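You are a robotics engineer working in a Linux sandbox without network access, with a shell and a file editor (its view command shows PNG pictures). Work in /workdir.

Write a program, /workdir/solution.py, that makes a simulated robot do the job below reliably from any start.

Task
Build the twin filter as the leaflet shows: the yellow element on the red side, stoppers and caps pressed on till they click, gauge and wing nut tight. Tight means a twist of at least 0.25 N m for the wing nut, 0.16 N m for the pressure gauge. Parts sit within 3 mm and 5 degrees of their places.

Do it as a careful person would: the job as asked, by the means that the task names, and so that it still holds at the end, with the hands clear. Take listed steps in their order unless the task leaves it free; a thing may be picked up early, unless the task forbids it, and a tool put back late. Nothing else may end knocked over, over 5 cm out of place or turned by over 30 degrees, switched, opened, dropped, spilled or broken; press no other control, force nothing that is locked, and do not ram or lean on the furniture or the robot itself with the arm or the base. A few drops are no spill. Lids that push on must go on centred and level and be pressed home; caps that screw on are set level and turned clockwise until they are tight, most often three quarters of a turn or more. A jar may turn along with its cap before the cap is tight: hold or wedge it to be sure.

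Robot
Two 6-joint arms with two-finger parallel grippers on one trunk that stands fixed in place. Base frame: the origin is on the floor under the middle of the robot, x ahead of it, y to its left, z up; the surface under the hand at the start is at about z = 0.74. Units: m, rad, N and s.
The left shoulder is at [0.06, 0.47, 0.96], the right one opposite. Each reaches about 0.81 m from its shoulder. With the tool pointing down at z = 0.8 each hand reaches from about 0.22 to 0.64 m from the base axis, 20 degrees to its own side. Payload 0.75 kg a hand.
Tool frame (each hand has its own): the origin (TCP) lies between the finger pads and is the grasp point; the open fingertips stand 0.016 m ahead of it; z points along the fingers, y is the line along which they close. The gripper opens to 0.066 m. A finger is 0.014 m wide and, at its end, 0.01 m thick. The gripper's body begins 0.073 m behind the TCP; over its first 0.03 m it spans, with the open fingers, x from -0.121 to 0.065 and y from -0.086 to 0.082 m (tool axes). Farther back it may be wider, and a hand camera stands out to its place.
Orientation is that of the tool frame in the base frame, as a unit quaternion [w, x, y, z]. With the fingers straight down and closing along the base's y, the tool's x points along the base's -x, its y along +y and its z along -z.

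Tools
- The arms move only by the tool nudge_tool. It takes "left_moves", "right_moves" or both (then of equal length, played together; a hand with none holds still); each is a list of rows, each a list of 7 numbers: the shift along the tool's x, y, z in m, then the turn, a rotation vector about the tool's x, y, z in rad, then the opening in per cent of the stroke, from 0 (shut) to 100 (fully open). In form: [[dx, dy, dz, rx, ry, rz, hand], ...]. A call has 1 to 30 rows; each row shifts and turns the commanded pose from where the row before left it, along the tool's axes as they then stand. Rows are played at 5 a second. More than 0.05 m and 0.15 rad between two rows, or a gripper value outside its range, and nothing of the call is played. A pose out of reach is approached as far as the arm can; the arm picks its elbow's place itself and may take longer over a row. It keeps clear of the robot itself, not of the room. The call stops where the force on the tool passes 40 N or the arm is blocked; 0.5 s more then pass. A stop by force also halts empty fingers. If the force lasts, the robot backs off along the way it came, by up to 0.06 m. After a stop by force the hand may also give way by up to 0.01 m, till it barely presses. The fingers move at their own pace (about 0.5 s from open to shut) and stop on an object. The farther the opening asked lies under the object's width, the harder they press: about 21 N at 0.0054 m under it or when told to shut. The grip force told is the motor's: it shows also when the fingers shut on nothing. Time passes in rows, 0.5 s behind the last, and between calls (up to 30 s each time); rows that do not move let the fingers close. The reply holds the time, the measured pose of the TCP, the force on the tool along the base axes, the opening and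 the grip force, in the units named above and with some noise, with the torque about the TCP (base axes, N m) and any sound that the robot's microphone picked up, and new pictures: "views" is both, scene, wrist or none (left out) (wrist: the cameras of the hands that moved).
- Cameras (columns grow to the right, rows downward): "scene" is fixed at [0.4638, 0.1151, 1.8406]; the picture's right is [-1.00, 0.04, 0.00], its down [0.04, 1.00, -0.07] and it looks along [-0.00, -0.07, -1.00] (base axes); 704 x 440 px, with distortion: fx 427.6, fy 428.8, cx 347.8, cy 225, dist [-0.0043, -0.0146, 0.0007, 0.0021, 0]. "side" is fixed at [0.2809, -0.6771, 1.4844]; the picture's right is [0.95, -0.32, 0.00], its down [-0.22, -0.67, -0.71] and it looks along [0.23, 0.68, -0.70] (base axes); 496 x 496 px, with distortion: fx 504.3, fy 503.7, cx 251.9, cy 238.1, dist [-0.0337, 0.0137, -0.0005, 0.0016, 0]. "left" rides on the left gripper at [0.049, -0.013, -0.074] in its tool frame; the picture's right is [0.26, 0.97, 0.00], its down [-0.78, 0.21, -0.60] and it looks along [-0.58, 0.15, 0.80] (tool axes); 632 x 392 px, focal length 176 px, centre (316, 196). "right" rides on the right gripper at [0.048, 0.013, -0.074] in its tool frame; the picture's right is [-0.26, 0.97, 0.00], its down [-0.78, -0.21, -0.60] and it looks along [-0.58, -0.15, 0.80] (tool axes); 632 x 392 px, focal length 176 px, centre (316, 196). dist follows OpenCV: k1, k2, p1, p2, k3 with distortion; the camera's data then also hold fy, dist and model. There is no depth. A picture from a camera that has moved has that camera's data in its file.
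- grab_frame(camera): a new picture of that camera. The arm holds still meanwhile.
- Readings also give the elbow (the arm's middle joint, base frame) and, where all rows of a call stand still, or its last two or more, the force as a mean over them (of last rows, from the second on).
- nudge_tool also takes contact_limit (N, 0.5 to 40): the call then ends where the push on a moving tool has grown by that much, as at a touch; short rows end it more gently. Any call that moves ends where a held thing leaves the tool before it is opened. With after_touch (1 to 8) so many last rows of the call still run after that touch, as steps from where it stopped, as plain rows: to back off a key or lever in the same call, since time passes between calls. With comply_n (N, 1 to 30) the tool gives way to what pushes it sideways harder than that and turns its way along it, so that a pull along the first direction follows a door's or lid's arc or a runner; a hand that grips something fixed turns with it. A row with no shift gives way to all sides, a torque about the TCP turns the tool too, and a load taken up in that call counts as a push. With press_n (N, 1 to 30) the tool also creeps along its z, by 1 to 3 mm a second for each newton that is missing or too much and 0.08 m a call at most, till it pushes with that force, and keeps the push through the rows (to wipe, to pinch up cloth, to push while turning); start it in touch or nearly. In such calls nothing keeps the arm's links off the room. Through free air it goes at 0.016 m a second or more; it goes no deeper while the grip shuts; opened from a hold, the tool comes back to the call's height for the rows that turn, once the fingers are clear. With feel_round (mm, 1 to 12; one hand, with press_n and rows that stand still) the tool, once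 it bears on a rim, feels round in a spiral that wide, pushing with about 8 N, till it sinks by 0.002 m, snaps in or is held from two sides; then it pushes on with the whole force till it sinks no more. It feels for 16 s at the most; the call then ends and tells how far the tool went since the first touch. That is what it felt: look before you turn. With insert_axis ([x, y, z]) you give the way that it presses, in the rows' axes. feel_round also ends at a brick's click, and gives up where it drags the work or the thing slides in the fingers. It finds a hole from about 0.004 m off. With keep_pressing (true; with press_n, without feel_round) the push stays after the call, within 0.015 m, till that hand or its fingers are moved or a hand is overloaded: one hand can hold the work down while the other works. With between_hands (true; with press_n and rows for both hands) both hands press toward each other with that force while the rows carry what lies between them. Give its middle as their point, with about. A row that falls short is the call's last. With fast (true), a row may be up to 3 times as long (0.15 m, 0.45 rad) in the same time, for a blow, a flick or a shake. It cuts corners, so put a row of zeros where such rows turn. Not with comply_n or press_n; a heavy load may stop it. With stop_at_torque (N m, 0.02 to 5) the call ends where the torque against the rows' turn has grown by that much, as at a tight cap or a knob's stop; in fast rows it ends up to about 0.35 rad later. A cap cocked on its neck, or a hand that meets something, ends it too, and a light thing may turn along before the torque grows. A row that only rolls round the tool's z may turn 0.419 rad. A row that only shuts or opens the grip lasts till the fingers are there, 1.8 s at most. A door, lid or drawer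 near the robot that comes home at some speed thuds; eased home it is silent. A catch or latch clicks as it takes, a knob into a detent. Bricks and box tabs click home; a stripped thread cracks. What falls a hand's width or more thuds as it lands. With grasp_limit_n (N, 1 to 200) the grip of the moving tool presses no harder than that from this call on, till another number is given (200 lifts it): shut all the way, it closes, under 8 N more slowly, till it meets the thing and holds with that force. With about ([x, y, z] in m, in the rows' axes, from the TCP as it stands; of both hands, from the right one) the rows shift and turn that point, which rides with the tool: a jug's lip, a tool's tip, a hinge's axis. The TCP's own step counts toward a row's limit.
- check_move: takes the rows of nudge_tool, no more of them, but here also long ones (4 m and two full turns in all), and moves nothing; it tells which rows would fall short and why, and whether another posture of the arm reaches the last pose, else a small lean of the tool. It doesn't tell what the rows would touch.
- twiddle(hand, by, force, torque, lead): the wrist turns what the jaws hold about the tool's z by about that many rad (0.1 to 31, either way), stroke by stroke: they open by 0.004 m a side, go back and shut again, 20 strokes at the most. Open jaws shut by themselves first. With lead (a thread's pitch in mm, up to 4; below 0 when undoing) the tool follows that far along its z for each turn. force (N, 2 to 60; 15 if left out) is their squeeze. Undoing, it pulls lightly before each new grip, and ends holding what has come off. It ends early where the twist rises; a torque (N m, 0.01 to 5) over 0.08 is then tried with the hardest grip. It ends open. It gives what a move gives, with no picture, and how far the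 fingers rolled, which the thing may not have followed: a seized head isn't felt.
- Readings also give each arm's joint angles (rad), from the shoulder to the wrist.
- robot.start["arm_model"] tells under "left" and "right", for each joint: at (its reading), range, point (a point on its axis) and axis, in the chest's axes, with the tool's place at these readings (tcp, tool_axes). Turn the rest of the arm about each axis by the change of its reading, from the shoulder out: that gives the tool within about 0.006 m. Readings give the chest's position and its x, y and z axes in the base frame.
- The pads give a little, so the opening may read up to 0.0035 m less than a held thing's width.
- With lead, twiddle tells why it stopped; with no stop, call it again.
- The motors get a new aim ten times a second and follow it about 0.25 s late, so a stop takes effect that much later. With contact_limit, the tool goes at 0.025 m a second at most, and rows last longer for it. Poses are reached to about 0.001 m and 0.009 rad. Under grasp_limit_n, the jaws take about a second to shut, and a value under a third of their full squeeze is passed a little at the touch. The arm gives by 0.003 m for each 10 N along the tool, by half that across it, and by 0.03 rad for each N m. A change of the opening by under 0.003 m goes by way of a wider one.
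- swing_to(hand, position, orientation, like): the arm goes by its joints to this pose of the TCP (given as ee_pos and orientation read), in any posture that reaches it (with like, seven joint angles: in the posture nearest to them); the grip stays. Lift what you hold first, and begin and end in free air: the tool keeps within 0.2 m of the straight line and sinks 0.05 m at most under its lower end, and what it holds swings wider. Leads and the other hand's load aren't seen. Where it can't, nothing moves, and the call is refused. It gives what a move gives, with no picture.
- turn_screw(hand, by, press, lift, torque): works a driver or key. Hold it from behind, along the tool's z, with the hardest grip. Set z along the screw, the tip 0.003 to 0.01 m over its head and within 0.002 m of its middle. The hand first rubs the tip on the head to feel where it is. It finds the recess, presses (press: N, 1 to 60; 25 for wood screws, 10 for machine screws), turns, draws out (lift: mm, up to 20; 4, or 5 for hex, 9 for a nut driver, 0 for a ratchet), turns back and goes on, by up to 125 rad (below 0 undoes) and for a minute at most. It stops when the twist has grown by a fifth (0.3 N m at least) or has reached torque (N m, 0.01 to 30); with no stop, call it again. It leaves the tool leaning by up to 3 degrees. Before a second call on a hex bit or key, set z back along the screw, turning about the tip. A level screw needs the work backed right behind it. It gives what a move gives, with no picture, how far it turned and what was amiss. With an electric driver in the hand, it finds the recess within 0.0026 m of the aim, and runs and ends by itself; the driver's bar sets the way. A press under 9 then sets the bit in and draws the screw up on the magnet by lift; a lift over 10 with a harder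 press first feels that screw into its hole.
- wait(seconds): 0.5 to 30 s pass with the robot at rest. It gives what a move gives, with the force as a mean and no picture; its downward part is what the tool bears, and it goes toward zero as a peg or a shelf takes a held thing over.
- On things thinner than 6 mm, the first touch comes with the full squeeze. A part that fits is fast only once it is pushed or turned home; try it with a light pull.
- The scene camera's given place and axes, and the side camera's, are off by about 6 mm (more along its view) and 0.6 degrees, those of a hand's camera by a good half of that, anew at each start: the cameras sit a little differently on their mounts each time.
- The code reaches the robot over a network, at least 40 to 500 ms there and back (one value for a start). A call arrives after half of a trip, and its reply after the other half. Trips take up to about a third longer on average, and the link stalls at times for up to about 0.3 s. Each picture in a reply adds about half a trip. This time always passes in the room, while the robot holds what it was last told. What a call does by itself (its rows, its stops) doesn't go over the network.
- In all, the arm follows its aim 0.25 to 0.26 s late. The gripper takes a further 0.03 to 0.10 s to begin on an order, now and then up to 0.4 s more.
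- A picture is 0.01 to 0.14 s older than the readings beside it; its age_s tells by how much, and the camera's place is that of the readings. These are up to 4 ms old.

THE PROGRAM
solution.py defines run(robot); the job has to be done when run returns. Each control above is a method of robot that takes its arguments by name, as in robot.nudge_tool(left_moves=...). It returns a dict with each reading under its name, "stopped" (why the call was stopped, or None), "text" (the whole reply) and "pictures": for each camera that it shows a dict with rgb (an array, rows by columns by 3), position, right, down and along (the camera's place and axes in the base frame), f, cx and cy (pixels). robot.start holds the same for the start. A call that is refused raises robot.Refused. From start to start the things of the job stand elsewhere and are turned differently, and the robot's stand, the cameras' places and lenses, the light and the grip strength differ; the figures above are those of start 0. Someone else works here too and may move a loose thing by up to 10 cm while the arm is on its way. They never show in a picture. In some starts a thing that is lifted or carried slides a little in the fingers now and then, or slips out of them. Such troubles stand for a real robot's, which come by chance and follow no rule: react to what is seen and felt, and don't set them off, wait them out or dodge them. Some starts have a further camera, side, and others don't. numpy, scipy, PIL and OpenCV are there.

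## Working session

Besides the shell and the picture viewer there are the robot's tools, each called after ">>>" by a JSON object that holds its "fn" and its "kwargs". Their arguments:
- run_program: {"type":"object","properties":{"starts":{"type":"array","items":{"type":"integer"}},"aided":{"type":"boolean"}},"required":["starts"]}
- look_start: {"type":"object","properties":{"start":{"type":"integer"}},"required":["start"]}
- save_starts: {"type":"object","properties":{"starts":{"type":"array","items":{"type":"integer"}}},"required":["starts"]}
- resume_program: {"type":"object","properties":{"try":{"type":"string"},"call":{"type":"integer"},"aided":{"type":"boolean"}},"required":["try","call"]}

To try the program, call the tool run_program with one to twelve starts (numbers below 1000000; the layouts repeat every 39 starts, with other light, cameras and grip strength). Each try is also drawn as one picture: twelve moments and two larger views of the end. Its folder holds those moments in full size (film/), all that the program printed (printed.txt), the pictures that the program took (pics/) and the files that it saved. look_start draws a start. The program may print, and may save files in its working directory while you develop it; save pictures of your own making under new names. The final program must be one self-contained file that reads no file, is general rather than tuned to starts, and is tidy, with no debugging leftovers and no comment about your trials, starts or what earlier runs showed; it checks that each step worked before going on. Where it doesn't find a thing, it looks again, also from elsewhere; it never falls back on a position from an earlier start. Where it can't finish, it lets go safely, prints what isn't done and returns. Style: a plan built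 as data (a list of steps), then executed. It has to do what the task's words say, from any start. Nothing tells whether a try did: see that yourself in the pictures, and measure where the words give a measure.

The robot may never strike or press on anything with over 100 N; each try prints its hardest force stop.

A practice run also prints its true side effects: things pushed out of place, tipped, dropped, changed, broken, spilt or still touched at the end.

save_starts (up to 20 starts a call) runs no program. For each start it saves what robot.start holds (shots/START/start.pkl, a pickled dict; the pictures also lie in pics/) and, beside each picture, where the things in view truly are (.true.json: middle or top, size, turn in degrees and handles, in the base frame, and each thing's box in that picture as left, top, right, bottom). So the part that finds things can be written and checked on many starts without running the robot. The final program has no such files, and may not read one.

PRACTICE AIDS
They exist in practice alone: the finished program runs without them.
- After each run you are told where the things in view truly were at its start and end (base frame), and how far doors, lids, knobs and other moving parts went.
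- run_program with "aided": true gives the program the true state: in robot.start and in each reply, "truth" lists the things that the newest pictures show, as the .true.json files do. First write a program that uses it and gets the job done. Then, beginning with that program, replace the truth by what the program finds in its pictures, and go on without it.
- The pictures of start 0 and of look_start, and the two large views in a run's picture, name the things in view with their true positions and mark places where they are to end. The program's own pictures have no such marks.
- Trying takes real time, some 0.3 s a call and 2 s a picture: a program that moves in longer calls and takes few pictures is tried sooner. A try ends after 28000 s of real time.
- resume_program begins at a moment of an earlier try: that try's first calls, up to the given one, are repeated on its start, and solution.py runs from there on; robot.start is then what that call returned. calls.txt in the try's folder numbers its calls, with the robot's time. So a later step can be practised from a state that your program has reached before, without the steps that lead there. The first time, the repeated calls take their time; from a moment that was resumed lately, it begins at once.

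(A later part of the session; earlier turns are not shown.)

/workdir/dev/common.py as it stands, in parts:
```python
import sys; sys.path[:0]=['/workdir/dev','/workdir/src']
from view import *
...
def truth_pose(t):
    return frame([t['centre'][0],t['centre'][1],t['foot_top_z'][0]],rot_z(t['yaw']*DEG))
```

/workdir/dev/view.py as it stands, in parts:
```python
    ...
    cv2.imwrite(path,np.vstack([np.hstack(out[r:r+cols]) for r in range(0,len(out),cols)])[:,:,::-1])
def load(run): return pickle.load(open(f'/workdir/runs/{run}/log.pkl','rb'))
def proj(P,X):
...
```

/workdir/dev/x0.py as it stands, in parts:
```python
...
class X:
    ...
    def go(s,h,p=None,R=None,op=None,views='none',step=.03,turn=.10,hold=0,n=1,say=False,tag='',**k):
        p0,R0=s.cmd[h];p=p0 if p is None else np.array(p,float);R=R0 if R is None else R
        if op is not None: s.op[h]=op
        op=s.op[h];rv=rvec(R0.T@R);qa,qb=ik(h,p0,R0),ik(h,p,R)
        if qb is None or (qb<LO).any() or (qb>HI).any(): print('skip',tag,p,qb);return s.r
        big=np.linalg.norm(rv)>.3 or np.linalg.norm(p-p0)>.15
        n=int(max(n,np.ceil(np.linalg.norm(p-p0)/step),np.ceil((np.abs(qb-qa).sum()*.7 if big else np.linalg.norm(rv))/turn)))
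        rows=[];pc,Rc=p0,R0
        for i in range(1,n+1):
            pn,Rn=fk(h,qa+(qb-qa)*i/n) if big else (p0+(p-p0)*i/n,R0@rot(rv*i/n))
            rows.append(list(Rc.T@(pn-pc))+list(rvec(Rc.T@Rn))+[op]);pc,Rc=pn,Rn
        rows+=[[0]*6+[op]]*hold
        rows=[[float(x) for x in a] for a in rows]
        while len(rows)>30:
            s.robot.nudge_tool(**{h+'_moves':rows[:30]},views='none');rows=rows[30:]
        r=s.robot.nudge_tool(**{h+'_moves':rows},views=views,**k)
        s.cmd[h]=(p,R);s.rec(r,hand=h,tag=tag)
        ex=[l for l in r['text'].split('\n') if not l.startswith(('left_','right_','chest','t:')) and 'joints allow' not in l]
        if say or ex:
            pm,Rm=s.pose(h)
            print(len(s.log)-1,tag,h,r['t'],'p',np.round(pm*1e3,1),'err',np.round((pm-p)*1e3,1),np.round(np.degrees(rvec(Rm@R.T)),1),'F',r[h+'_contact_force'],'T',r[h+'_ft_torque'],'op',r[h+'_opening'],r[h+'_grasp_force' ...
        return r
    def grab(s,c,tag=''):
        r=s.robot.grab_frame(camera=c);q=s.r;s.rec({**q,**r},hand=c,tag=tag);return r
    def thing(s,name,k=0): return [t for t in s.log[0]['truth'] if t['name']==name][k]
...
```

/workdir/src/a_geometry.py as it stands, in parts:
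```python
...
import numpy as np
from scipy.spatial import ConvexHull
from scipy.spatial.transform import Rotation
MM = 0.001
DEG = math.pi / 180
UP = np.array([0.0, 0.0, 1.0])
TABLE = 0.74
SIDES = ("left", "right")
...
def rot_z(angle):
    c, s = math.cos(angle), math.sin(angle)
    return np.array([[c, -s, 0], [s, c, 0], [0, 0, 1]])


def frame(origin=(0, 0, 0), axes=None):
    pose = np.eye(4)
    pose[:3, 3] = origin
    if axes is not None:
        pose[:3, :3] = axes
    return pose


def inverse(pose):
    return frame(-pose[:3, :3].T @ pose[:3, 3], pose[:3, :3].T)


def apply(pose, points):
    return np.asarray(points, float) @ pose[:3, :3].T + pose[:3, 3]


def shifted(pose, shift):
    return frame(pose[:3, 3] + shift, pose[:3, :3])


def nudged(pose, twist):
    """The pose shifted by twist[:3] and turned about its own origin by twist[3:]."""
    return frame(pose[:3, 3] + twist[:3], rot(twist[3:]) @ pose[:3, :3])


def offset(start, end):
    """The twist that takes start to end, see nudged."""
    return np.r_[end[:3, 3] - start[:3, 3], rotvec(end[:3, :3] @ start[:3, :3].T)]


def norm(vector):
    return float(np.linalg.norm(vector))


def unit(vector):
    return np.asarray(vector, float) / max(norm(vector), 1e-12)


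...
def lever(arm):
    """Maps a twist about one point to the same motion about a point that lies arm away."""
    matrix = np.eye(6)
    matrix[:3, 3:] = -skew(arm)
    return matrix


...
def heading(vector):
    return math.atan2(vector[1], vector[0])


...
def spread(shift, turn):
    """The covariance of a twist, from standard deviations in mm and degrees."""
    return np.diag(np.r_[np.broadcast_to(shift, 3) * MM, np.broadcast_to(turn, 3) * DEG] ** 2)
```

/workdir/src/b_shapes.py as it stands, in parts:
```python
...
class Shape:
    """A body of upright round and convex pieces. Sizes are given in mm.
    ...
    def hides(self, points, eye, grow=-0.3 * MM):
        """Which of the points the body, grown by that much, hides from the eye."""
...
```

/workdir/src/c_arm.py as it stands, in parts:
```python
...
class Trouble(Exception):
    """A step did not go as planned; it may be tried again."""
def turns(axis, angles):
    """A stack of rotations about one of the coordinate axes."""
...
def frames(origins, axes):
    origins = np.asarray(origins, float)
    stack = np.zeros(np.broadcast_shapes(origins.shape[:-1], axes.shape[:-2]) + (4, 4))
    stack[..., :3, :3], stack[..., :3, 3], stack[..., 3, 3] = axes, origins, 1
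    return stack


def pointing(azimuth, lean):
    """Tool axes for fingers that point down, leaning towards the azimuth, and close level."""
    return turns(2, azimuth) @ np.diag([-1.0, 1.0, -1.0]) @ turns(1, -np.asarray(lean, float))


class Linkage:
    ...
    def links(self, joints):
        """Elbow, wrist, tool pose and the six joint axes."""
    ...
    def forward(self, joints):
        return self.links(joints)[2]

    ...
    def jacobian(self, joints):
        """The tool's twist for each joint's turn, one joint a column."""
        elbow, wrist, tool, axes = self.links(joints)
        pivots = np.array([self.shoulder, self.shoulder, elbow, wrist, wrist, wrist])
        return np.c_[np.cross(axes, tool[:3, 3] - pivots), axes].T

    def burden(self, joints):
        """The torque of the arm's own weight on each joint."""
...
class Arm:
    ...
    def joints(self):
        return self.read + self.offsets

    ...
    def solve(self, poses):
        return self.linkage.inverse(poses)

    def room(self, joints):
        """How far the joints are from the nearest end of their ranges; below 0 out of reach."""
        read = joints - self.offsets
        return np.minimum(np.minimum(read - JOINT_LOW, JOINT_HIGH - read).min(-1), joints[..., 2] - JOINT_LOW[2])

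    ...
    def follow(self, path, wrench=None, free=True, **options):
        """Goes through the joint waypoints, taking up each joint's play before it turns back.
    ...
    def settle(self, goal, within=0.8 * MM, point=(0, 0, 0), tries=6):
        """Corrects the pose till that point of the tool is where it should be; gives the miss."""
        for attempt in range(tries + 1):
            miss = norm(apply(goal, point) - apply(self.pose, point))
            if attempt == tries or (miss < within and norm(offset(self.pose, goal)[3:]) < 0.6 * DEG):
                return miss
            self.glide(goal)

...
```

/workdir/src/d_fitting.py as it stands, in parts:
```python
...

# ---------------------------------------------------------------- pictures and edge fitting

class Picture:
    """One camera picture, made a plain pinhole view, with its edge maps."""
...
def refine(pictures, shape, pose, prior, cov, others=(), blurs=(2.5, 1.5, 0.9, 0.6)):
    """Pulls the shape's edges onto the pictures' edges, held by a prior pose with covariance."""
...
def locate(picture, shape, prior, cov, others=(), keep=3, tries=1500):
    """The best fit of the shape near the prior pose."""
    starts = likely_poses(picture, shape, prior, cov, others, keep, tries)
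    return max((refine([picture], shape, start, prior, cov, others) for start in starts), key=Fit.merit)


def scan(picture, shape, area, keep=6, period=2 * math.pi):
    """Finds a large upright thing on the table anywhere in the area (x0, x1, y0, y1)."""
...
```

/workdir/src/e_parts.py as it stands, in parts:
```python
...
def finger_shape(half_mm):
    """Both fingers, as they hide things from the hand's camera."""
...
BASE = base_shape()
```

```bash
cd /workdir && cat > src/f_space.py <<'E'
from e_parts import *  #dev


# ---------------------------------------------------------------- free space

PLATFORM = Shape(slabs=[(box(-400, 185, -610, 610), 770, 836)], pitch=200)
FINGER_BALLS = ((13.8, 2.0, 2.2, 1.5, 6.5), (9, 3.1, 2.8, 0, 7.2), (4, 4.4, 3.5, -1, 7.6), (-2, 5.9, 4.4, -2, 8),
                (-9, 7.5, 5.5, -3.5, 8.5), (-18, 9.7, 7.2, -5.5, 9), (-29, 12.4, 9, -8, 10), (-41, 15, 11, -11, 17),
                (-52, 15.5, 12, -12, 19), (-64, 16, 13, -11, 11))
FINGER_COUNT = 6 * len(FINGER_BALLS)


@lru_cache(None)
def hand_balls(side, opening_mm):
    """The hand as balls (x, y, z, radius) in the tool frame, those of the fingers first."""
    balls = [(x, sign * (opening_mm / 2 + y), z, radius) for z, y, radius, x0, x1 in FINGER_BALLS
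             for x in np.linspace(x0, x1, 3) for sign in (-1, 1)]
    balls += [(x, y, -88, 21) for x in (-7, 7) for y in range(-72, 73, 24)]
    balls += [(x, y, -88, 21) for x in (-16, 16) for y in (-14, 14)]
    lens = -13 if side == "left" else 13
    balls += [(53, lens, -82, 21), (35, lens, -92, 18), (-50, 0, -117, 24), (-93, 0, -125, 40)]
    balls += [(-3, 0, -122, 37), (0, 0, -160, 37), (0, 0, -200, 40)]
    return np.array(balls, float) * MM


def to_segment(points, start, end):
    """Distances of points (n, m, 3) from segments (n, 3)."""
    way, apart = (end - start)[:, None], points - start[:, None]
    share = ((apart * way).sum(2) / (way * way).sum(2)).clip(0, 1)
    return np.linalg.norm(apart - share[..., None] * way, axis=2)


class Space:
    """What the arm has to keep clear of: the table, the robot itself and the given bodies."""

    FAR = 0.04

    def __init__(self, arm, other, bodies):
        self.arm, self.other = arm, other.linkage.links(other.joints[None])
        self.bodies = [(shape, inverse(pose), apply(pose, shape.middle)) for shape, pose in bodies]
        self.bodies.append((PLATFORM, np.eye(4), PLATFORM.middle))

    def clearance(self, joints, opening, load=None):
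        """The least gap for each joint vector; load is what the hand holds, as balls in the tool frame."""
        balls = hand_balls(self.arm.side, round(opening / MM))
        balls = balls if load is None else np.vstack([load, balls])
        elbow, wrist, tool, _ = self.arm.linkage.links(joints)
        shoulder = np.broadcast_to(self.arm.linkage.shoulder, elbow.shape)
        hand = balls[:, :3] @ tool[:, :3, :3].transpose(0, 2, 1) + tool[:, None, :3, 3]
        outer, sizes = hand[:, :-3], balls[:-3, 3]
        limbs = ((elbow, wrist, 0.022), (shoulder, elbow, 0.04), (shoulder - UP * 0.12, shoulder, 0.075))
        gaps = np.min([(to_segment(outer, start, end) - sizes - radius).min(1) for start, end, radius in limbs], 0)
        forearm = wrist[:, None] + np.linspace(0.15, 1, 6)[:, None] * (elbow - wrist)[:, None]
        points, radii = np.concatenate([hand, forearm], 1), np.r_[balls[:, 3], [0.042] * 6]
        for start, end, radius in ((self.other[0], self.other[1], 0.06), (self.other[1], self.other[2][:, :3, 3], 0.14)):
            gaps = np.minimum(gaps, (to_segment(points[:, -13:], start, end) - radii[-13:] - radius).min(1))
        each = (points[..., 2] - TABLE - radii).clip(None, self.FAR).ravel()
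        flat, radii = points.reshape(-1, 3), np.tile(radii, len(points))
        squares = (flat * flat).sum(1)
        for shape, back, middle in self.bodies:
            near = np.flatnonzero(squares - 2 * flat @ middle + middle @ middle < (shape.reach + radii + each) ** 2)
            if len(near):
                each[near] = np.minimum(each[near], shape.distance(apply(back, flat[near])) - radii[near])
        return np.minimum(gaps, each.reshape(len(points), -1).min(1))

    def between(self, start, end, pitch):
        """Joint waypoints after start up to end, about pitch apart at the hand."""
        count = math.ceil(max(norm((end - start) * (0.6, 0.6, 0.5, 0.25, 0.3, 0.2)) / pitch, 1e-6))
        return start + (end - start) * np.arange(1, count + 1)[:, None] / count

    def route(self, goal, opening, load=None, margin=0.02):
        """Joint waypoints from where the arm stands to the goal, round whatever is in the way."""
        start = self.arm.joints
        ends = self.arm.linkage.forward(np.array([start, goal]))
        least = self.clearance(np.array([start, goal]), opening, load) - 1.5 * MM

        def free(a, b):
            path = self.between(a, b, 0.012)
            places = self.arm.linkage.forward(path)[:, None, :3, 3]
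            needed = (least + 0.15 * np.linalg.norm(places - ends[:, :3, 3], axis=2)).min(1).clip(None, margin)
            return all((self.clearance(path[part], opening, load) >= needed[part]).all()
                       for part in (slice(None, None, 4), slice(None)))

        def length(a, b):
            return norm((a - b) * (0.6, 0.6, 0.5, 0.25, 0.3, 0.2))

        rng = np.random.default_rng(0)
        stops = [start, goal]
        for pose in ends:
            ways = [UP * 0.04, UP * 0.1, UP * 0.18, -0.05 * pose[:3, 2], UP * 0.05 - 0.1 * pose[:3, 2]]
            ways += list(UP * 0.12 + rng.normal(size=(6, 3)) * 0.06)
            stops += [self.arm.solve(shifted(pose, way)) for way in ways]
        for share in np.tile((0.0, 0.5, 1.0), 8):
            stops.append(start + share * (goal - start) - rng.uniform(0, 1, 6) * (0, 0.9, 0, 0, 0, 0)
                         + rng.normal(size=6) * (0.1, 0.05, 0.3, 0.2, 0.3, 0.3))
        extra = np.array(stops[2:])
        stops = stops[:2] + list(extra[(self.arm.room(extra) > 0) & (self.clearance(extra, opening, load) > margin / 2)])
        costs = np.array([[length(a, b) + 0.05 for b in stops] for a in stops])
        checked = set()
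        while True:
            total, before = dijkstra(costs, indices=1, return_predecessors=True)
            if not np.isfinite(total[0]):
                raise Trouble(f"the {self.arm.side} arm finds no free way")
            order = [0]
            while order[-1] != 1:
                order.append(before[order[-1]])
            legs = list(zip(order, order[1:]))
            for a, b in legs:
                if (a, b) not in checked and not free(stops[a], stops[b]):
                    costs[a, b] = costs[b, a] = np.inf
                    break
                checked.add((a, b))
            else:
                return np.vstack([self.between(stops[a], stops[b], 0.04) for a, b in legs])
E
sed -i 's/^from scipy.spatial import ConvexHull/from scipy.sparse.csgraph import dijkstra\nfrom scipy.spatial import ConvexHull/' src/a_geometry.py
cat > src/g_calibration.py <<'E'
from f_space import *  #dev


# ---------------------------------------------------------------- calibration

class Calibration:
    """Finds each arm's joint offsets and camera mount from pictures of the base in many postures.

    The unknowns are, for each arm, six offsets and the mount's twist; then the base's x, y and yaw.
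    """

    def __init__(self, arms, base):
        self.arms, self.first = list(arms), base
        self.mounts = [arm.mount for arm in self.arms]
        each = np.r_[[2.2 * DEG] * 6, 3 * MM, 3 * MM, 4 * MM, [0.4 * DEG] * 3]
        self.firmness = np.diag(np.r_[each, each, 15 * MM, 15 * MM, 1.5 * DEG] ** -2.0)
        self.values, self.cov, self.views = np.zeros(27), np.linalg.inv(self.firmness), []

    @property
    def base(self):
        x, y, yaw = self.values[24:]
        return nudged(self.first, np.array([x, y, 0, 0, 0, yaw]))

    def rates(self, arm, joints):
        """How the seen base moves from the true one with the unknowns, and the scatter of a view."""
        tool, rows, at = arm.linkage.forward(joints), np.zeros((6, 27)), 12 * self.arms.index(arm)
        from_tool = lever(self.base[:3, 3] - tool[:3, 3])
        rows[:, at:at + 6] = from_tool @ arm.linkage.jacobian(joints)
        rows[:, at + 6:at + 12] = lever(self.base[:3, 3] - apply(tool, arm.mount[:3, 3])) @ np.kron(np.eye(2), tool[:3, :3])
        rows[[0, 1, 5], [24, 25, 26]] = -1
        return rows, from_tool @ spread(0.5, 0.1) @ from_tool.T

    def doubt(self, arm):
        """The covariance of the base's pose as this arm's camera should see it now."""
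        rows, scatter = self.rates(arm, arm.joints)
        return rows @ self.cov @ rows.T + scatter

    def gain(self, arm, joints):
        """How much a view from these joints would teach."""
        rows, scatter = self.rates(arm, joints)
        distance = norm(apply(arm.linkage.forward(joints), arm.mount[:3, 3]) - self.base[:3, 3])
        scatter = scatter + spread(3 * distance, 0.7 * distance)
        return np.linalg.slogdet(scatter + rows @ self.cov @ rows.T)[1] - np.linalg.slogdet(scatter)[1]

    def add(self, arm, fit):
        self.views.append((arm, arm.read, inverse(arm.pose @ arm.mount) @ fit.pose, fit.cov))
        for _ in range(4):
            firmness, pull = self.firmness.copy(), -self.firmness @ self.values
            for seer, read, seen, cov in self.views:
                rows, scatter = self.rates(seer, read + seer.offsets)
                miss = offset(seer.linkage.forward(read + seer.offsets) @ seer.mount @ seen, self.base)
                weight = np.linalg.inv(cov + scatter)
                weight = weight / max(1.0, miss @ weight @ miss / 25) if len(self.views) > 4 else weight
                firmness += rows.T @ weight @ rows
                pull += rows.T @ weight @ miss
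            self.cov = np.linalg.inv(firmness)
            self.values += self.cov @ pull
            for each, mount, values in zip(self.arms, self.mounts, self.values[:24].reshape(2, 12)):
                each.offsets, each.mount = values[:6].copy(), nudged(mount, values[6:])
E
cat > dev/rig.py <<'E'
"""development rig: logging proxy + minimal cell"""
import sys; sys.path[:0]=['/workdir/dev','/workdir/src']
import os
os.environ.setdefault('OPENBLAS_NUM_THREADS','1')
from g_calibration import *
import pickle,time
np.set_printoptions(precision=2,suppress=True,linewidth=200)
def tw(x): return np.r_[x[:3]*1e3,x[3:]/DEG]
class Proxy:
    def __init__(s,robot):
        s._r=robot;s.start=robot.start;s.Refused=robot.Refused;s.n=0;s.f=open('log.pkl','wb');s.t=open('log.txt','w');s.ctx=lambda:{};s.truth=robot.start.get('truth');s.now=0
        s._dump('start',{},robot.start)
    def _dump(s,name,k,r):
        r=dict(r)
        if 'pictures' in r: r['pictures']={c:{**{a:b for a,b in p.items() if a!='rgb'},'png':cv2.imencode('.png',np.ascontiguousarray(p['rgb'][:,:,::-1]))[1]} for c,p in r['pictures'].items()}
        pickle.dump(dict(n=s.n,call=name,args=k,reply=r,ctx=s.ctx()),s.f);s.f.flush()
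    def say(s,*a):
        print(f'[{s.n} {s.now:.0f}s]',*a,file=s.t,flush=True)
    def __getattr__(s,name):
        fn=getattr(s._r,name)
        def call(**k):
            r=fn(**k);s.n+=1;s.now=r.get('t',s.now)
            if r.get('truth'): s.truth=r['truth']
            s._dump(name,k,r)
            ex=[l for l in r['text'].split('\n') if not l.startswith(('left_','right_','chest','t:','stops so far','truth')) and 'joints allow' not in l and name!='grab_frame']
            if ex: s.say('TEXT',[e[:200] for e in ex])
            return r
        return call
def readlog(run):
    out=[]
    with open(f'/workdir/runs/{run}/log.pkl','rb') as f:
        while True:
            try: out.append(pickle.load(f))
            except (EOFError,pickle.UnpicklingError): return out
def unpack(p): return {**p,'rgb':cv2.imdecode(p['png'],1)[:,:,::-1].copy()}
def truth_pose(t): return frame([t['centre'][0],t['centre'][1],t['foot_top_z'][0]],rot_z(t['yaw']*DEG))
PARK=np.array([0.6,-0.6,1.9,0,1.75,0])
class Cell0:
    def __init__(s,robot):
        s.robot=Proxy(robot);s.say=s.robot.say;s.arms={h:Arm(s.robot,h) for h in SIDES};s.bodies=[];s.tag=''
        s.robot.ctx=lambda:dict(tag=s.tag,**{h:dict(read=a.read,off=a.offsets,mount=a.mount,cmd=a.command,sense=a.sense,op=a.opening) for h,a in s.arms.items()})
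    def other(s,arm): return [a for a in s.arms.values() if a is not arm][0]
    def space(s,arm,skip=()): return Space(arm,s.other(arm),[b for b in s.bodies if not any(b is k for k in skip)])
    def go(s,arm,q,load=None): arm.follow(s.space(arm).route(q,max(arm.opening,arm.jaws),load))
    def park(s,arm): s.go(arm,PARK*(1 if arm.side=='left' else -1,1,1,1,1,1))
    def look(s,arm):
        pic=Picture(s.robot.grab_frame(camera=arm.side)['pictures'][arm.side]);pic.pose=arm.pose@arm.mount
        return pic,[(finger_shape(round(arm.opening*500)),arm.pose)]
    def startup(s,n=7):
        for a in s.arms.values():
            q=PARK*(1 if a.side=='left' else -1,1,1,1,1,1);a.follow(s.space(a).between(a.joints,q,.04))
        s.tag='fixed';pic=Picture(s.robot.grab_frame(camera='scene')['pictures']['scene'])
        if 'side' in s.robot.start['pictures']: s.robot.grab_frame(camera='side')
        f=scan(pic,BASE,(.24,.66,-.36,.36));base=frame([*f.pose[:2,3],TABLE],rot_z(heading(f.pose[:3,0])));del pic
        s.say('base',f.score,tw(offset(base,f.pose)))
        cal=s.cal=Calibration(s.arms.values(),base);rng=np.random.default_rng(0)
        roof=(Shape(slabs=[(box(150,900,-900,900),700,935),(box(660,900,-900,900),700,1150)],pitch=300),np.eye(4));s.bodies=[roof]
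        s.tag='cal'
        for arm in s.arms.values():
            N=1500;sh=arm.linkage.shoulder
            P=np.c_[base[:2,3]+rng.uniform(-.3,.3,(N,2)),rng.uniform(.97,1.06,N)]
            R=pointing(rng.uniform(-np.pi,np.pi,N),rng.uniform(0,55*DEG,N))@turns(2,rng.uniform(-np.pi,np.pi,N))
            Q=arm.solve(frames(P,R));Q=Q[(arm.room(Q)>.1)&(np.abs(Q[:,3])<1.3)];Q=Q[s.space(arm).clearance(Q,STROKE)>.02]
            ok=[]
            key=apply(base,np.array([(x,y,25) for x in(-100,0,100) for y in(-50,50)])*MM)
            for q in Q:
                T=arm.linkage.forward(q);C=T@arm.mount;L=apply(inverse(C),key)
                ok.append((L[:,2]>.05).all() and (np.abs(L[:,:2]/L[:,2:])<(1.5,.95)).all() and finger_shape(33).hides(apply(inverse(T),key),arm.mount[:3,3]).sum()<=1)
            Q=Q[ok];s.say(arm.side,len(Q),'views')
            for i in range(n):
                g=np.array([cal.gain(arm,q)-0.6*np.abs(q-arm.joints).max() for q in Q]);j=g.argmax();q=Q[j];Q=np.delete(Q,j,0)
                s.go(arm,q);miss=(arm.joints-q)*1e3;pic,ot=s.look(arm);cov=cal.doubt(arm)*1.5+spread(2,.4)
                f=locate(pic,BASE,cal.base,cov,ot,tries=4000 if i<3 else 800);f=refine([pic],BASE,f.pose,f.pose,spread(20,5),ot,(0.9,0.6))
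                e=tw(offset(cal.base,f.pose))
                if f.score>.42: cal.add(arm,f)
                s.say(arm.side,'gain %.1f'%g[j],'score %.2f %d'%(f.score,f.count),'err',e,'miss',miss.round())
            s.park(arm)
            s.say(arm.side,'off',arm.offsets/DEG,'mount',tw(cal.values[12*cal.arms.index(arm)+6:][:6]))
        s.say('sd',np.sqrt(np.diag(cal.cov))*np.r_[np.tile(np.r_[[1/DEG]*6,[1e3]*3,[1/DEG]*3],2),1e3,1e3,1/DEG])
        s.base=cal.base
        if s.robot.start.get('truth'): s.say('base vs truth',tw(offset(truth_pose(s.robot.start['truth'][0]),s.base)))
        s.robot.ctx0=None
E
cat > solution.py <<'E'
import sys; sys.path.insert(0,'/workdir/dev')
from rig import *
def run(robot):
    c=Cell0(robot);c.startup()
    T=robot.start['truth'];B=[]
    for t in T[1:]:
        sx,sy,sz=np.array(t['size'])*1e3;h=(t['foot_top_z'][1]-t['foot_top_z'][0])*1e3
        B.append((Shape(slabs=[(box(-sx/2,sx/2,-sy/2,sy/2),0,h)],pitch=20),truth_pose(t)))
    c.bodies=B+[(BASE,c.base),(Shape(slabs=[(box(150,900,-900,900),700,765),(box(745,900,-900,900),700,1150)],pitch=300),np.eye(4))]
    rng=np.random.default_rng(1)
    for arm in c.arms.values():
        for t in T[1:]:
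            p=np.array(t['centre'])
            if (p[1]>0)!=(arm.side=='left'): continue
            c.tag=t['name'];N=3000
            R=pointing(rng.uniform(-np.pi,np.pi,N),rng.uniform(0,75*DEG,N))@turns(2,rng.uniform(-np.pi,np.pi,N))
            d=max(t['size'])*.35+rng.uniform(.06,.09,N)
            C=arm.mount;P=p-R@C[:3,3]-(R@(C[:3,:3]@unit([0,-.25,1])))*d[:,None]
            Q=arm.solve(frames(P,R));k=(arm.room(Q)>.05)&(np.abs(Q[:,3])<1.5);Q=Q[k];R=R[k]
            k=c.space(arm).clearance(Q,STROKE)>.008;Q=Q[k];R=R[k]
            if not len(Q): c.say('no view',t['name']);continue
            el=np.degrees(np.arccos(-(R@(C[:3,:3]@unit([0,-.25,1])))[:,2]))
            for want in (15,50,80):
                j=np.argmin(np.abs(el-want)+8*np.abs(Q-arm.joints).max(1))
                try: c.go(arm,Q[j])
                except Trouble as e: c.say(e);continue
                m=tw(offset(arm.linkage.forward(Q[j]),arm.pose));n=c.robot.n
                m2=arm.settle(arm.linkage.forward(Q[j])) if want==50 else 0
                c.say(t['name'],'el %.0f'%el[j],'miss',m,'settled %.1f in %d'%(m2*1e3,c.robot.n-n));c.look(arm)
        c.park(arm)
E
```

```text
(no output)
```

>>> {"fn": "run_program", "kwargs": {"starts": [3,11], "aided": true}}

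```text
start 3: the program crashed; ended at 184 s after 67 calls; force stops 0; side effects: none; picture: runs/007_start3/film.png
truly, at the start (base frame, m): filter base middle [0.47, -0.05, 0.832], turned -90.0 degrees; seal ring middle [0.452, 0.331, 0.742], turned -91.0 degrees; yellow filter element middle [0.358, -0.036, 0.777], turned -119.0 degrees; polished tube middle [0.642, 0.246, 0.797], turned 69.0 degrees; tube lid middle [0.545, -0.316, 0.755], turned 77.0 degrees; seal ring middle [0.645, 0.119, 0.742], turned 116.0 degrees; white filter element middle [0.549, 0.322, 0.777], turned -102.0 degrees; polished tube middle [0.687, -0.024, 0.797], turned 87.0 degrees; tube lid middle [0.629, -0.21, 0.755], turned 22.0 degrees; blue yoke middle [0.528, -0.451, 0.751], turned 169.0 degrees; green stopper middle [0.446, 0.217, 0.762], turned 96.0 degrees; red port cap middle [0.523, -0.416, 0.749], turned 74.0 degrees; green stopper middle [0.324, -0.104, 0.753], turned -152.0 degrees; blue port cap middle [0.701, -0.226, 0.749], turned 133.0 degrees; wing nut middle [0.408, -0.409, 0.762], turned 70.0 degrees; pressure gauge middle [0.327, -0.446, 0.757], turned -98.0 degrees
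truly, at the end (base frame, m): filter base middle [0.47, -0.05, 0.832], turned -90.0 degrees; seal ring middle [0.452, 0.331, 0.742], turned -91.0 degrees; yellow filter element middle [0.358, -0.036, 0.777], turned -119.0 degrees; polished tube middle [0.642, 0.246, 0.797], turned 69.0 degrees; tube lid middle [0.545, -0.316, 0.755], turned 77.0 degrees; seal ring middle [0.645, 0.119, 0.742], turned 116.0 degrees; white filter element middle [0.549, 0.322, 0.777], turned -102.0 degrees; polished tube middle [0.687, -0.024, 0.797], turned 87.0 degrees; tube lid middle [0.629, -0.21, 0.755], turned 22.0 degrees; blue yoke middle [0.528, -0.451, 0.751], turned 169.0 degrees; green stopper middle [0.446, 0.217, 0.762], turned 96.0 degrees; red port cap middle [0.523, -0.416, 0.749], turned 74.0 degrees; green stopper middle [0.324, -0.104, 0.753], turned -152.0 degrees; blue port cap middle [0.701, -0.226, 0.749], turned 133.0 degrees; wing nut middle [0.408, -0.409, 0.762], turned 70.0 degrees; pressure gauge middle [0.327, -0.446, 0.757], turned -98.0 degrees
Traceback (most recent call last):
  File "solution.py", line 30, in run
    c.park(arm)
    ~~~~~~^^^^^
  File "/workdir/dev/rig.py", line 45, in park
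    def park(s,arm): s.go(arm,PARK*(1 if arm.side=='left' else -1,1,1,1,1,1))
                     ~~~~^^^^^^^^^^^^^^^^^^^^^^^^^^^^^^^^^^^^^^^^^^^^^^^^^^^^
  File "/workdir/dev/rig.py", line 44, in go
    def go(s,arm,q,load=None): arm.follow(s.space(arm).route(q,max(arm.opening,arm.jaws),load))
                                          ~~~~~~~~~~~~~~~~~~^^^^^^^^^^^^^^^^^^^^^^^^^^^^^^^^^^
  File "/workdir/src/f_space.py", line 103, in route
    raise Trouble(f"the {self.arm.side} arm finds no free way")
c_arm.Trouble: the right arm finds no free way

start 11: the program crashed; ended at 169 s after 63 calls; force stops 0; side effects: none; picture: runs/007_start11/film.png
truly, at the start (base frame, m): filter base middle [0.375, -0.011, 0.832], turned -86.0 degrees; seal ring middle [0.299, 0.358, 0.742], turned 49.0 degrees; yellow filter element middle [0.585, 0.209, 0.777], turned -158.0 degrees; polished tube middle [0.625, 0.113, 0.797], turned 155.0 degrees; tube lid middle [0.562, -0.175, 0.755], turned 82.0 degrees; seal ring middle [0.44, 0.388, 0.742], turned 29.0 degrees; white filter element middle [0.481, 0.247, 0.777], turned 8.0 degrees; polished tube middle [0.634, 0.002, 0.797], turned -120.0 degrees; tube lid middle [0.523, -0.085, 0.755], turned -90.0 degrees; blue yoke middle [0.412, -0.321, 0.763], turned 103.0 degrees; green stopper middle [0.561, 0.337, 0.753], turned -69.0 degrees; red port cap middle [0.608, -0.062, 0.749], turned 175.0 degrees; green stopper middle [0.489, 0.157, 0.753], turned -46.0 degrees; blue port cap middle [0.498, 0.054, 0.749], turned 15.0 degrees; wing nut middle [0.525, -0.317, 0.753], turned -76.0 degrees; pressure gauge middle [0.584, -0.256, 0.757], turned -23.0 degrees
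truly, at the end (base frame, m): filter base middle [0.375, -0.011, 0.832], turned -86.0 degrees; seal ring middle [0.299, 0.358, 0.742], turned 49.0 degrees; yellow filter element middle [0.585, 0.209, 0.777], turned -158.0 degrees; polished tube middle [0.625, 0.113, 0.797], turned 155.0 degrees; tube lid middle [0.562, -0.175, 0.755], turned 82.0 degrees; seal ring middle [0.44, 0.388, 0.742], turned 29.0 degrees; white filter element middle [0.481, 0.247, 0.777], turned 8.0 degrees; polished tube middle [0.634, 0.002, 0.797], turned -120.0 degrees; tube lid middle [0.523, -0.085, 0.755], turned -90.0 degrees; blue yoke middle [0.412, -0.321, 0.763], turned 103.0 degrees; green stopper middle [0.561, 0.337, 0.753], turned -69.0 degrees; red port cap middle [0.608, -0.062, 0.749], turned 175.0 degrees; green stopper middle [0.489, 0.157, 0.753], turned -46.0 degrees; blue port cap middle [0.498, 0.054, 0.749], turned 15.0 degrees; wing nut middle [0.525, -0.317, 0.753], turned -76.0 degrees; pressure gauge middle [0.584, -0.256, 0.757], turned -23.0 degrees
Traceback (most recent call last):
  File "solution.py", line 30, in run
    c.park(arm)
    ~~~~~~^^^^^
  File "/workdir/dev/rig.py", line 45, in park
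    def park(s,arm): s.go(arm,PARK*(1 if arm.side=='left' else -1,1,1,1,1,1))
                     ~~~~^^^^^^^^^^^^^^^^^^^^^^^^^^^^^^^^^^^^^^^^^^^^^^^^^^^^
  File "/workdir/dev/rig.py", line 44, in go
    def go(s,arm,q,load=None): arm.follow(s.space(arm).route(q,max(arm.opening,arm.jaws),load))
                                          ~~~~~~~~~~~~~~~~~~^^^^^^^^^^^^^^^^^^^^^^^^^^^^^^^^^^
  File "/workdir/src/f_space.py", line 103, in route
    raise Trouble(f"the {self.arm.side} arm finds no free way")
c_arm.Trouble: the left arm finds no free way
```

```bash
cd /workdir && cut -c1-230 runs/007_start3/log.txt; grep -v "el [0-9]" runs/007_start11/log.txt | cut -c1-230 | tail -22
```

```text
[5 14s] base 0.6571302884027026 [ 0.    0.    2.42 -0.1  -0.5   0.  ]
[5 14s] left 102 views
[8 28s] left gain 29.8 score 0.75 963 err [ 2.04 -0.11 -0.41 -0.18  1.09 -1.33] miss [ 3.  6. -3.  7. -5. -1.]
[10 36s] left gain 12.2 score 0.73 617 err [-6.2  -3.22  5.05 -0.76 -0.26  0.51] miss [  1.   9. -18.   2.   9.   0.]
[12 43s] left gain 6.5 score 0.74 964 err [-3.47 -1.01  0.47  0.39 -0.86 -0.03] miss [-2.  4. -7.  4.  2.  1.]
[14 47s] left gain 1.8 score 0.76 811 err [ 2.85 -0.64  3.69 -0.16  0.08 -0.02] miss [-3.  1.  1. -3.  5. -7.]
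[16 52s] left gain 1.0 score 0.74 642 err [ 0.29  0.52  0.3   0.39 -0.04  0.09] miss [10. -1.  0. -0. -5.  6.]
[18 57s] left gain 0.7 score 0.74 675 err [ 1.87 -0.17  0.45  0.13 -0.19  0.22] miss [-8.  4. -6. 10. -1. -7.]
[20 61s] left gain 0.7 score 0.75 824 err [ 0.82 -0.67  3.32  0.11  0.39  0.61] miss [ 0. -3.  7. -9. -6.  3.]
[21 67s] left off [-0.96  0.25 -0.44  1.64  0.42 -2.65] mount [ 3.87 -0.1   1.95 -0.13 -0.05 -0.1 ]
[21 67s] right 122 views
[24 76s] right gain 29.3 score 0.68 895 err [25.51  9.05  0.93 -0.83 -5.76  0.29] miss [  1.  10. -19.  -5.   2.   8.]
[27 84s] right gain 12.2 score 0.68 797 err [-4.04 -1.85 -1.84 -0.86  1.08  0.9 ] miss [-4.  1. -4. -6.  3. -2.]
[29 91s] right gain 4.9 score 0.71 797 err [ 1.7   7.77 12.06  1.5  -0.42 -0.94] miss [-4.  2.  2.  1. -1. -2.]
[32 100s] right gain 1.0 score 0.67 806 err [ 3.8  -2.42  1.23 -0.87 -0.24 -0.37] miss [ -0.   3.  -5.  12.   2. -14.]
[34 103s] right gain 0.7 score 0.70 622 err [-0.85  1.95 -0.45 -0.27 -0.07  0.17] miss [ 1. -3.  4. -6. -1.  9.]
[36 106s] right gain 0.5 score 0.65 969 err [-1.5  -0.82 -0.36 -0.45  0.15  0.23] miss [-1.  2.  5.  2. -2.  1.]
[38 108s] right gain 0.3 score 0.64 859 err [-0.48 -0.24  0.65 -0.41  0.05  0.22] miss [ 0.  1. -2.  1.  4. -8.]
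[40 118s] right off [-1.63  0.3  -0.36  3.31  3.69  1.23] mount [-1.09  0.08  0.19 -0.23  0.65  0.03]
[40 118s] sd [0.06 0.14 0.17 0.06 0.09 0.4  0.6  0.62 0.7  0.09 0.11 0.39 0.08 0.11 0.17 0.06 0.1  0.4  0.42 0.52 0.49 0.08 0.08 0.39 0.64 0.69 0.09]
[40 118s] base vs truth [-4.84 -0.83  0.    0.    0.   -0.65]
[40 118s] no view seal ring
[42 127s] polished tube el 22 miss [ 1.2  -1.55  0.29 -0.22 -0.04 -0.18] settled 0.0 in 0
[47 132s] polished tube el 34 miss [-2.38 -0.53 -3.04  0.33  0.29  0.16] settled 0.6 in 3
[50 142s] polished tube el 81 miss [ 1.18  1.16 -0.29  0.1   0.08  0.27] settled 0.0 in 0
[51 142s] no view seal ring
[53 154s] white filter element el 16 miss [-2.19 -0.02 -0.63 -0.08  0.2  -0.07] settled 0.0 in 0
[54 154s] the left arm finds no free way
[54 154s] the left arm finds no free way
[54 154s] no view green stopper
[55 161s] the right arm finds no free way
[63 176s] yellow filter element el 51 miss [ 1.65 -2.65 -2.16 -0.2  -0.09  0.04] settled 0.8 in 6
[66 184s] yellow filter element el 78 miss [ 1.18  0.07  2.54 -0.1  -0.03  0.34] settled 0.0 in 0
[67 184s] no view tube lid
[67 184s] the right arm finds no free way
[67 184s] the right arm finds no free way
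[67 184s] the right arm finds no free way
[67 184s] no view tube lid
[67 184s] the right arm finds no free way
[67 184s] the right arm finds no free way
[67 184s] the right arm finds no free way
[67 184s] no view red port cap
[67 184s] no view green stopper
[67 184s] no view blue port cap
[67 184s] no view wing nut
[67 184s] no view pressure gauge
[20 61s] left gain 0.4 score 0.72 912 err [ 0.86 -1.    2.   -0.08  0.16  0.01] miss [ 3.  2. -1.  3. -3. -0.]
[22 70s] left off [-1.34  0.45  0.12  4.84 -1.57 -0.11] mount [-2.87  1.22  7.73 -0.15 -0.02 -0.01]
[22 70s] right 136 views
[25 78s] right gain 28.9 score 0.70 894 err [ -8.52 -23.26  -9.61  -3.21   1.17  -2.39] miss [-8.  4. -7.  1.  5. -6.]
[28 88s] right gain 12.3 score 0.65 820 err [ 7.41  9.74  3.48  0.5  -0.13 -0.53] miss [ 5.  5. -4. -6. -5.  5.]
[30 94s] right gain 5.1 score 0.71 801 err [-6.45 -1.85 -1.99 -0.87  0.08  0.35] miss [ 3. -2. -0.  1. -0.  2.]
[32 98s] right gain 1.0 score 0.77 707 err [ 0.18 -0.03  0.7  -0.2   0.02  0.03] miss [-1. -2.  3.  7.  2. -5.]
[34 104s] right gain 0.4 score 0.66 976 err [-0.39 -2.08 -0.97 -0.23 -0.03  0.38] miss [ 2.  1. -1. -6.  5.  3.]
[36 106s] right gain 0.5 score 0.65 836 err [-0.   -0.52 -0.76 -0.22 -0.31  0.24] miss [-2.  1.  1. -4. -9. -5.]
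[38 109s] right gain 0.2 score 0.73 694 err [ 0.3  -1.48 -1.13 -0.29 -0.25  0.05] miss [ 3.  5. -4. -1.  9.  5.]
[40 119s] right off [-0.28  0.53 -0.81  1.88 -2.11 -3.56] mount [ 1.26  2.98 -5.95  0.07 -0.06 -0.16]
[40 119s] sd [0.07 0.12 0.14 0.06 0.09 0.4  0.41 0.48 0.54 0.07 0.07 0.39 0.06 0.11 0.15 0.06 0.09 0.4  0.45 0.55 0.51 0.08 0.08 0.39 0.54 0.52 0.07]
[40 119s] base vs truth [7.18 4.78 0.   0.   0.   0.45]
[40 119s] no view seal ring
[56 157s] no view seal ring
[56 157s] the left arm finds no free way
[63 169s] the left arm finds no free way
[63 169s] the left arm finds no free way
[63 169s] the left arm finds no free way
[63 169s] no view green stopper
[63 169s] no view green stopper
[63 169s] no view blue port cap
```

```bash
cd /workdir && cat > tmp/cal1.py <<'E'
import sys; sys.path[:0]=['dev']
from rig import *
from scipy.optimize import least_squares
import x0
def getviews(run):
    import os
    fn=f'tmp/views_{run}.pkl'
    if os.path.exists(fn): return pickle.load(open(fn,'rb'))
    L=readlog(run);B=truth_pose(L[0]['reply']['truth'][0]);V={h:[] for h in SIDES}
    class R: start=L[0]['reply']
    arms={h:Arm(R,h) for h in SIDES}
    for e in L:
        if e['call']=='grab_frame' and e['args']['camera'] in SIDES:
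            h=e['args']['camera'];a=arms[h];c=e['ctx'][h];last=L[-1]['ctx'][h]
            T=a.linkage.forward(c['read']+last['off']);pic=Picture(unpack(e['reply']['pictures'][h]));pic.pose=T@last['mount'];ot=[(finger_shape(round(c['op']*500)),T)]
            f=locate(pic,BASE,B,spread(6,1),ot);f=refine([pic],BASE,f.pose,f.pose,spread(20,5),ot,(0.9,0.6,.6))
            if f.score>.55 and f.count>400: V[h].append(dict(read=c['read'],seen=inverse(pic.pose)@f.pose,cov=f.cov,sense=c['sense'],tag=e['ctx']['tag'],f=pic.focal[0]))
    out=(B,V,{h:(arms[h].linkage,arms[h].mount) for h in SIDES});pickle.dump(out,open(fn,'wb'));return out
if __name__=='__main__':
  for run in sys.argv[1:]:
    B,V,A=getviews(run)
    for h in SIDES:
        lk,mo=A[h];W=V[h];G=[lk.burden(v['read']) for v in W]
        for name,use in dict(plain=[],base=['b'],sag=['g'],flop=['t'],dirn=['s'],gain=['k'],sagflop=['g','t']).items():
            def res(x,full=False):
                out=[];x=x.reshape(-1,6)
                for v,g in zip(W,G):
                    q=v['read']+x[0]*DEG
                    if 'g' in use: q=q+x[2]*g/STIFFNESS
                    if 't' in use: q=q+x[3]*DEG*np.tanh(g/.02)
                    if 's' in use: q=q+x[3]*DEG*v['sense']
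                    if 'k' in use: q=q+x[3]*DEG*(v['read']-[0,0,1.3,0,1.3,0])
                    T=lk.forward(q);Bb=nudged(B,np.r_[x[2,:3]*5*MM,x[2,3:]*DEG]) if 'b' in use else B
                    P=T@nudged(mo,np.r_[x[1,:3]*MM,x[1,3:]*DEG])@v['seen'];m=offset(P,Bb);J=lever(B[:3,3]-T[:3,3])
                    out.append(tw(np.linalg.solve(J,m)) if full else np.linalg.solve(np.linalg.cholesky(v['cov']+J@spread(.5,.1)@J.T),m))
                return np.array(out) if full else np.r_[np.ravel(out),x.ravel()/np.r_[[2.5]*6,3,3,4,.4,.4,.4,[1]*12]]
            s=least_squares(res,np.zeros(24));x=s.x.reshape(-1,6)
            print(run,h,len(W),name,'chi %.0f'%(2*s.cost),'rms',np.sqrt((res(s.x,True)**2).mean(0)),*(['off',x[0],x[1]] if not use else [x[2] if use[0] in 'bg' else '',x[3] if use[-1] in 'tsk' else '']))
E
python3 tmp/cal1.py 007_start3 007_start11
```

```text
007_start3 left 7 plain chi 39 rms [1.3164 1.1676 1.945  0.294  0.3163 0.2144] off [-0.7178  0.2732 -0.4541  1.6705  0.4616 -2.5639] [ 4.1878  0.0495  1.6347 -0.1557 -0.0944 -0.0833]
007_start3 left 7 base chi 19 rms [1.0865 0.6872 1.2696 0.121  0.2487 0.1232] [-0.0276  0.1623  1.3922  0.1155 -0.4249 -0.0642] 
007_start3 left 7 sag chi 31 rms [1.237  1.3143 1.9072 0.3305 0.2528 0.1874] [ 0.     -0.0576 -0.2692  0.0566  0.0861  0.2888] 
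007_start3 left 7 flop chi 36 rms [1.323  1.2933 1.9191 0.3306 0.2925 0.2001]  [-0.      0.0261 -0.0612  0.1026  0.0199  0.0595]
007_start3 left 7 dirn chi 34 rms [1.3264 1.2174 2.0205 0.3324 0.2646 0.1608]  [-0.0115  0.0597  0.0847 -0.1164  0.0151 -0.0387]
007_start3 left 7 gain chi 30 rms [1.2071 1.2136 1.8485 0.3128 0.2646 0.1531]  [-0.056   0.2494  0.2221 -0.1931 -0.074   0.012 ]
007_start3 left 7 sagflop chi 29 rms [1.2231 1.163  1.9547 0.3052 0.2401 0.1818] [ 0.     -0.0247 -0.0739  0.1302  0.0396  0.5178] [-0.      0.0247 -0.0423 -0.2141 -0.0067 -0.0784]
007_start3 right 8 plain chi 294 rms [2.6074 2.9402 1.3023 0.5497 0.4622 0.5589] off [-1.8039  0.6621 -1.018   3.1048  3.6372  0.5173] [-0.698  -1.0944  1.1955 -0.3503  0.5343  0.0269]
007_start3 right 8 base chi 46 rms [0.745  0.4982 0.6235 0.1892 0.2322 0.1584] [-1.0802 -0.4288  0.7254 -0.4304 -0.0411 -0.805 ] 
007_start3 right 8 sag chi 268 rms [2.6483 2.8547 1.1178 0.5624 0.4857 0.5389] [ 0.     -0.1051  0.2334  0.0022  0.2987  0.452 ] 
007_start3 right 8 flop chi 259 rms [2.8153 2.563  1.2121 0.4882 0.5295 0.5124]  [-0.      0.0405 -0.1024  0.125   0.2634  0.0467]
007_start3 right 8 dirn chi 270 rms [2.5023 3.0237 1.3451 0.6207 0.4829 0.5478]  [ 0.0259 -0.0749 -0.0696  0.2392  0.0481  0.035 ]
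007_start3 right 8 gain chi 233 rms [2.1992 2.8708 0.9996 0.5091 0.5007 0.5492]  [-0.4713 -0.3761 -0.2475 -0.0509 -0.3167 -0.2351]
007_start3 right 8 sagflop chi 236 rms [2.565  2.6118 1.0576 0.4774 0.4879 0.4976] [-0.     -0.1827  0.2601 -0.1317 -0.015   1.3748] [ 0.      0.1167 -0.1556  0.4457  0.2217 -0.2606]
007_start11 left 8 plain chi 108 rms [1.9703 1.0337 1.4257 0.1568 0.4046 0.229 ] off [-1.9738  0.3164  0.1657  4.8393 -1.532  -0.2984] [-3.545   2.1793  8.1697  0.0082 -0.0242 -0.0262]
007_start11 left 8 base chi 30 rms [0.6851 0.5049 0.3671 0.0756 0.127  0.0816] [ 0.1349  0.2782  1.1595 -0.3127  0.2746 -0.1899] 
007_start11 left 8 sag chi 96 rms [1.907  1.0429 1.0544 0.1588 0.3096 0.2302] [-0.     -0.1234  0.7624  0.0498  0.1604 -0.0375] 
007_start11 left 8 flop chi 98 rms [1.8896 1.2481 1.2097 0.1886 0.3183 0.2455]  [-0.      0.0176  0.0404  0.1017  0.1298 -0.0121]
007_start11 left 8 dirn chi 100 rms [1.8919 1.0202 1.261  0.1689 0.4067 0.2008]  [ 0.0327 -0.0227  0.0293  0.1039 -0.0393 -0.0564]
007_start11 left 8 gain chi 83 rms [1.9254 0.8322 0.8972 0.1857 0.3316 0.2268]  [-0.234  -0.5721 -0.4024 -0.0357 -0.176  -0.076 ]
007_start11 left 8 sagflop chi 93 rms [1.9496 1.0248 1.0084 0.1631 0.2859 0.2438] [ 0.     -0.1467  0.9556 -0.0466 -0.13   -0.1519] [-0.      0.071  -0.1409  0.2244  0.1356  0.0335]
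007_start11 right 7 plain chi 244 rms [2.4914 2.6351 2.1    0.4388 0.5136 0.3141] off [-0.0605  0.0268  0.3162  2.0104 -2.0658 -2.9906] [ 0.2406  4.2489 -9.1921  0.1701  0.0865 -0.1397]
007_start11 right 7 base chi 19 rms [0.4756 0.3242 0.5654 0.0552 0.1069 0.0731] [ 0.9864  0.7347  0.615  -0.2042 -0.2444  0.7767] 
007_start11 right 7 sag chi 137 rms [1.9559 2.4537 2.1487 0.4633 0.2814 0.3255] [-0.      0.4963 -0.2217  0.1167 -0.1466  1.4833] 
007_start11 right 7 flop chi 152 rms [2.165  2.1435 2.2834 0.4696 0.3548 0.3482]  [ 0.     -0.0369  0.0694  0.3255 -0.1941  0.4015]
007_start11 right 7 dirn chi 154 rms [2.4375 2.1922 1.9121 0.392  0.545  0.3173]  [-0.0414  0.0831 -0.2571 -0.1817  0.216   0.2414]
007_start11 right 7 gain chi 149 rms [2.002  2.2678 2.0246 0.4807 0.3646 0.3312]  [ 0.5497  1.5831  0.6811 -0.4274  0.0365  0.0502]
007_start11 right 7 sagflop chi 119 rms [1.8618 2.1911 2.0033 0.4599 0.2929 0.3421] [ 0.      0.3691 -0.0672  0.1796  0.2731  2.0573] [ 0.     -0.1847  0.1327 -0.2076 -0.2859 -0.1991]
```

```bash
cd /workdir && cat > tmp/dbg.py <<'E'
import sys; sys.path[:0]=['dev']
from rig import *
L=readlog('007_start3');e=L[53]
class R: start=L[0]['reply']
arms={h:Arm(R,h) for h in SIDES}
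for h in SIDES: arms[h].read=e['ctx'][h]['read'];arms[h].offsets=e['ctx'][h]['off']
T=R.start['truth'];B=[]
for t in T[1:]:
    sx,sy,sz=np.array(t['size'])*1e3;h=(t['foot_top_z'][1]-t['foot_top_z'][0])*1e3
    B.append((Shape(slabs=[(box(-sx/2,sx/2,-sy/2,sy/2),0,h)],pitch=20),truth_pose(t)))
B+=[(BASE,truth_pose(T[0])),(Shape(slabs=[(box(150,900,-900,900),700,765),(box(745,900,-900,900),700,1150)],pitch=300),np.eye(4))]
a=arms['left'];S=Space(a,arms['right'],B);print(a.joints,a.pose,S.clearance(np.array([a.joints,PARK]),STROKE))
print(S.clearance(S.between(a.joints,PARK,.012),STROKE)*1e3)
E
python3 tmp/dbg.py
```

```text
[-0.32  0.44  1.49  0.1   1.05 -2.75] [[ 0.72 -0.67  0.18  0.53]
 [-0.69 -0.73  0.03  0.33]
 [ 0.11 -0.15 -0.98  0.91]
 [ 0.    0.    0.    1.  ]] [0.04 0.04]
[40. 40. 40. 40. 40. 40. 40. 40. 40. 40. 40. 40. 40. 40. 40. 40. 40. 40. 40. 40. 40. 40. 40. 40. 40. 40. 40. 40. 40. 40. 40. 40. 40. 40. 40. 40. 40. 40. 40. 40. 40. 40. 40. 40. 40. 40. 40. 40. 40.
 40. 40. 40. 40. 40. 40. 40. 40. 40. 40. 40. 40. 40. 40. 40. 40. 40. 40. 40. 40. 40. 40. 40. 40. 40. 40. 40. 40. 40. 40. 40. 40. 40. 40. 40. 40. 40. 40.]
```

```bash
cd /workdir && sed -i 's/L\[53\]/L[67]/; s/a=arms\[.left.\];S=Space(a,arms\[.right.\],B)/a=arms["right"];PARK[0]*=-1;S=Space(a,arms["left"],B)/' tmp/dbg.py && cat >> tmp/dbg.py <<'E'
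S.bodies=[];print(S.clearance(a.joints[None],STROKE))
E
python3 tmp/dbg.py
```

```text
[ 1.32  1.03  1.08 -0.94  1.49  2.07] [[-0.52  0.47  0.72  0.34]
 [ 0.2   0.88 -0.43 -0.03]
 [-0.83 -0.08 -0.55  0.8 ]
 [ 0.    0.    0.    1.  ]] [0.01 0.04]
[12.79 11.17  9.44  7.58  5.6   5.52  4.68  4.52  8.08 11.36 13.9  18.29 22.67 27.04 31.4  35.76 40.   39.23 36.58 34.97 30.8  25.26 20.66 17.31 15.51 15.44 17.06 18.57 21.05 24.77 29.46 34.88 40.
 40.   40.   40.   40.   40.   40.   40.   40.   40.   40.   40.   40.   40.   40.   40.   40.   40.   40.   40.   40.   40.   40.   40.   40.   40.   40.   40.   40.   40.   40.   40.   40.   40.
 40.   40.   40.   40.   40.   40.   40.   40.   40.   40.   40.   40.   40.   40.   40.   40.   40.   40.   40.   40.   40.   40.   40.   40.   40.   40.   40.   40.   40.   40.   40.   40.   40.
 40.   40.   40.   40.   40.   40.   40.   40.   40.   40.   40.   40.   40.   40.   40.   40.   40.   40.   40.   40.   40.   40.   40.   40.   40.   40.   40.   40.   40.   40.   40.   40.   40.
 40.   40.   40.   40.   40.  ]
[0.04]
```

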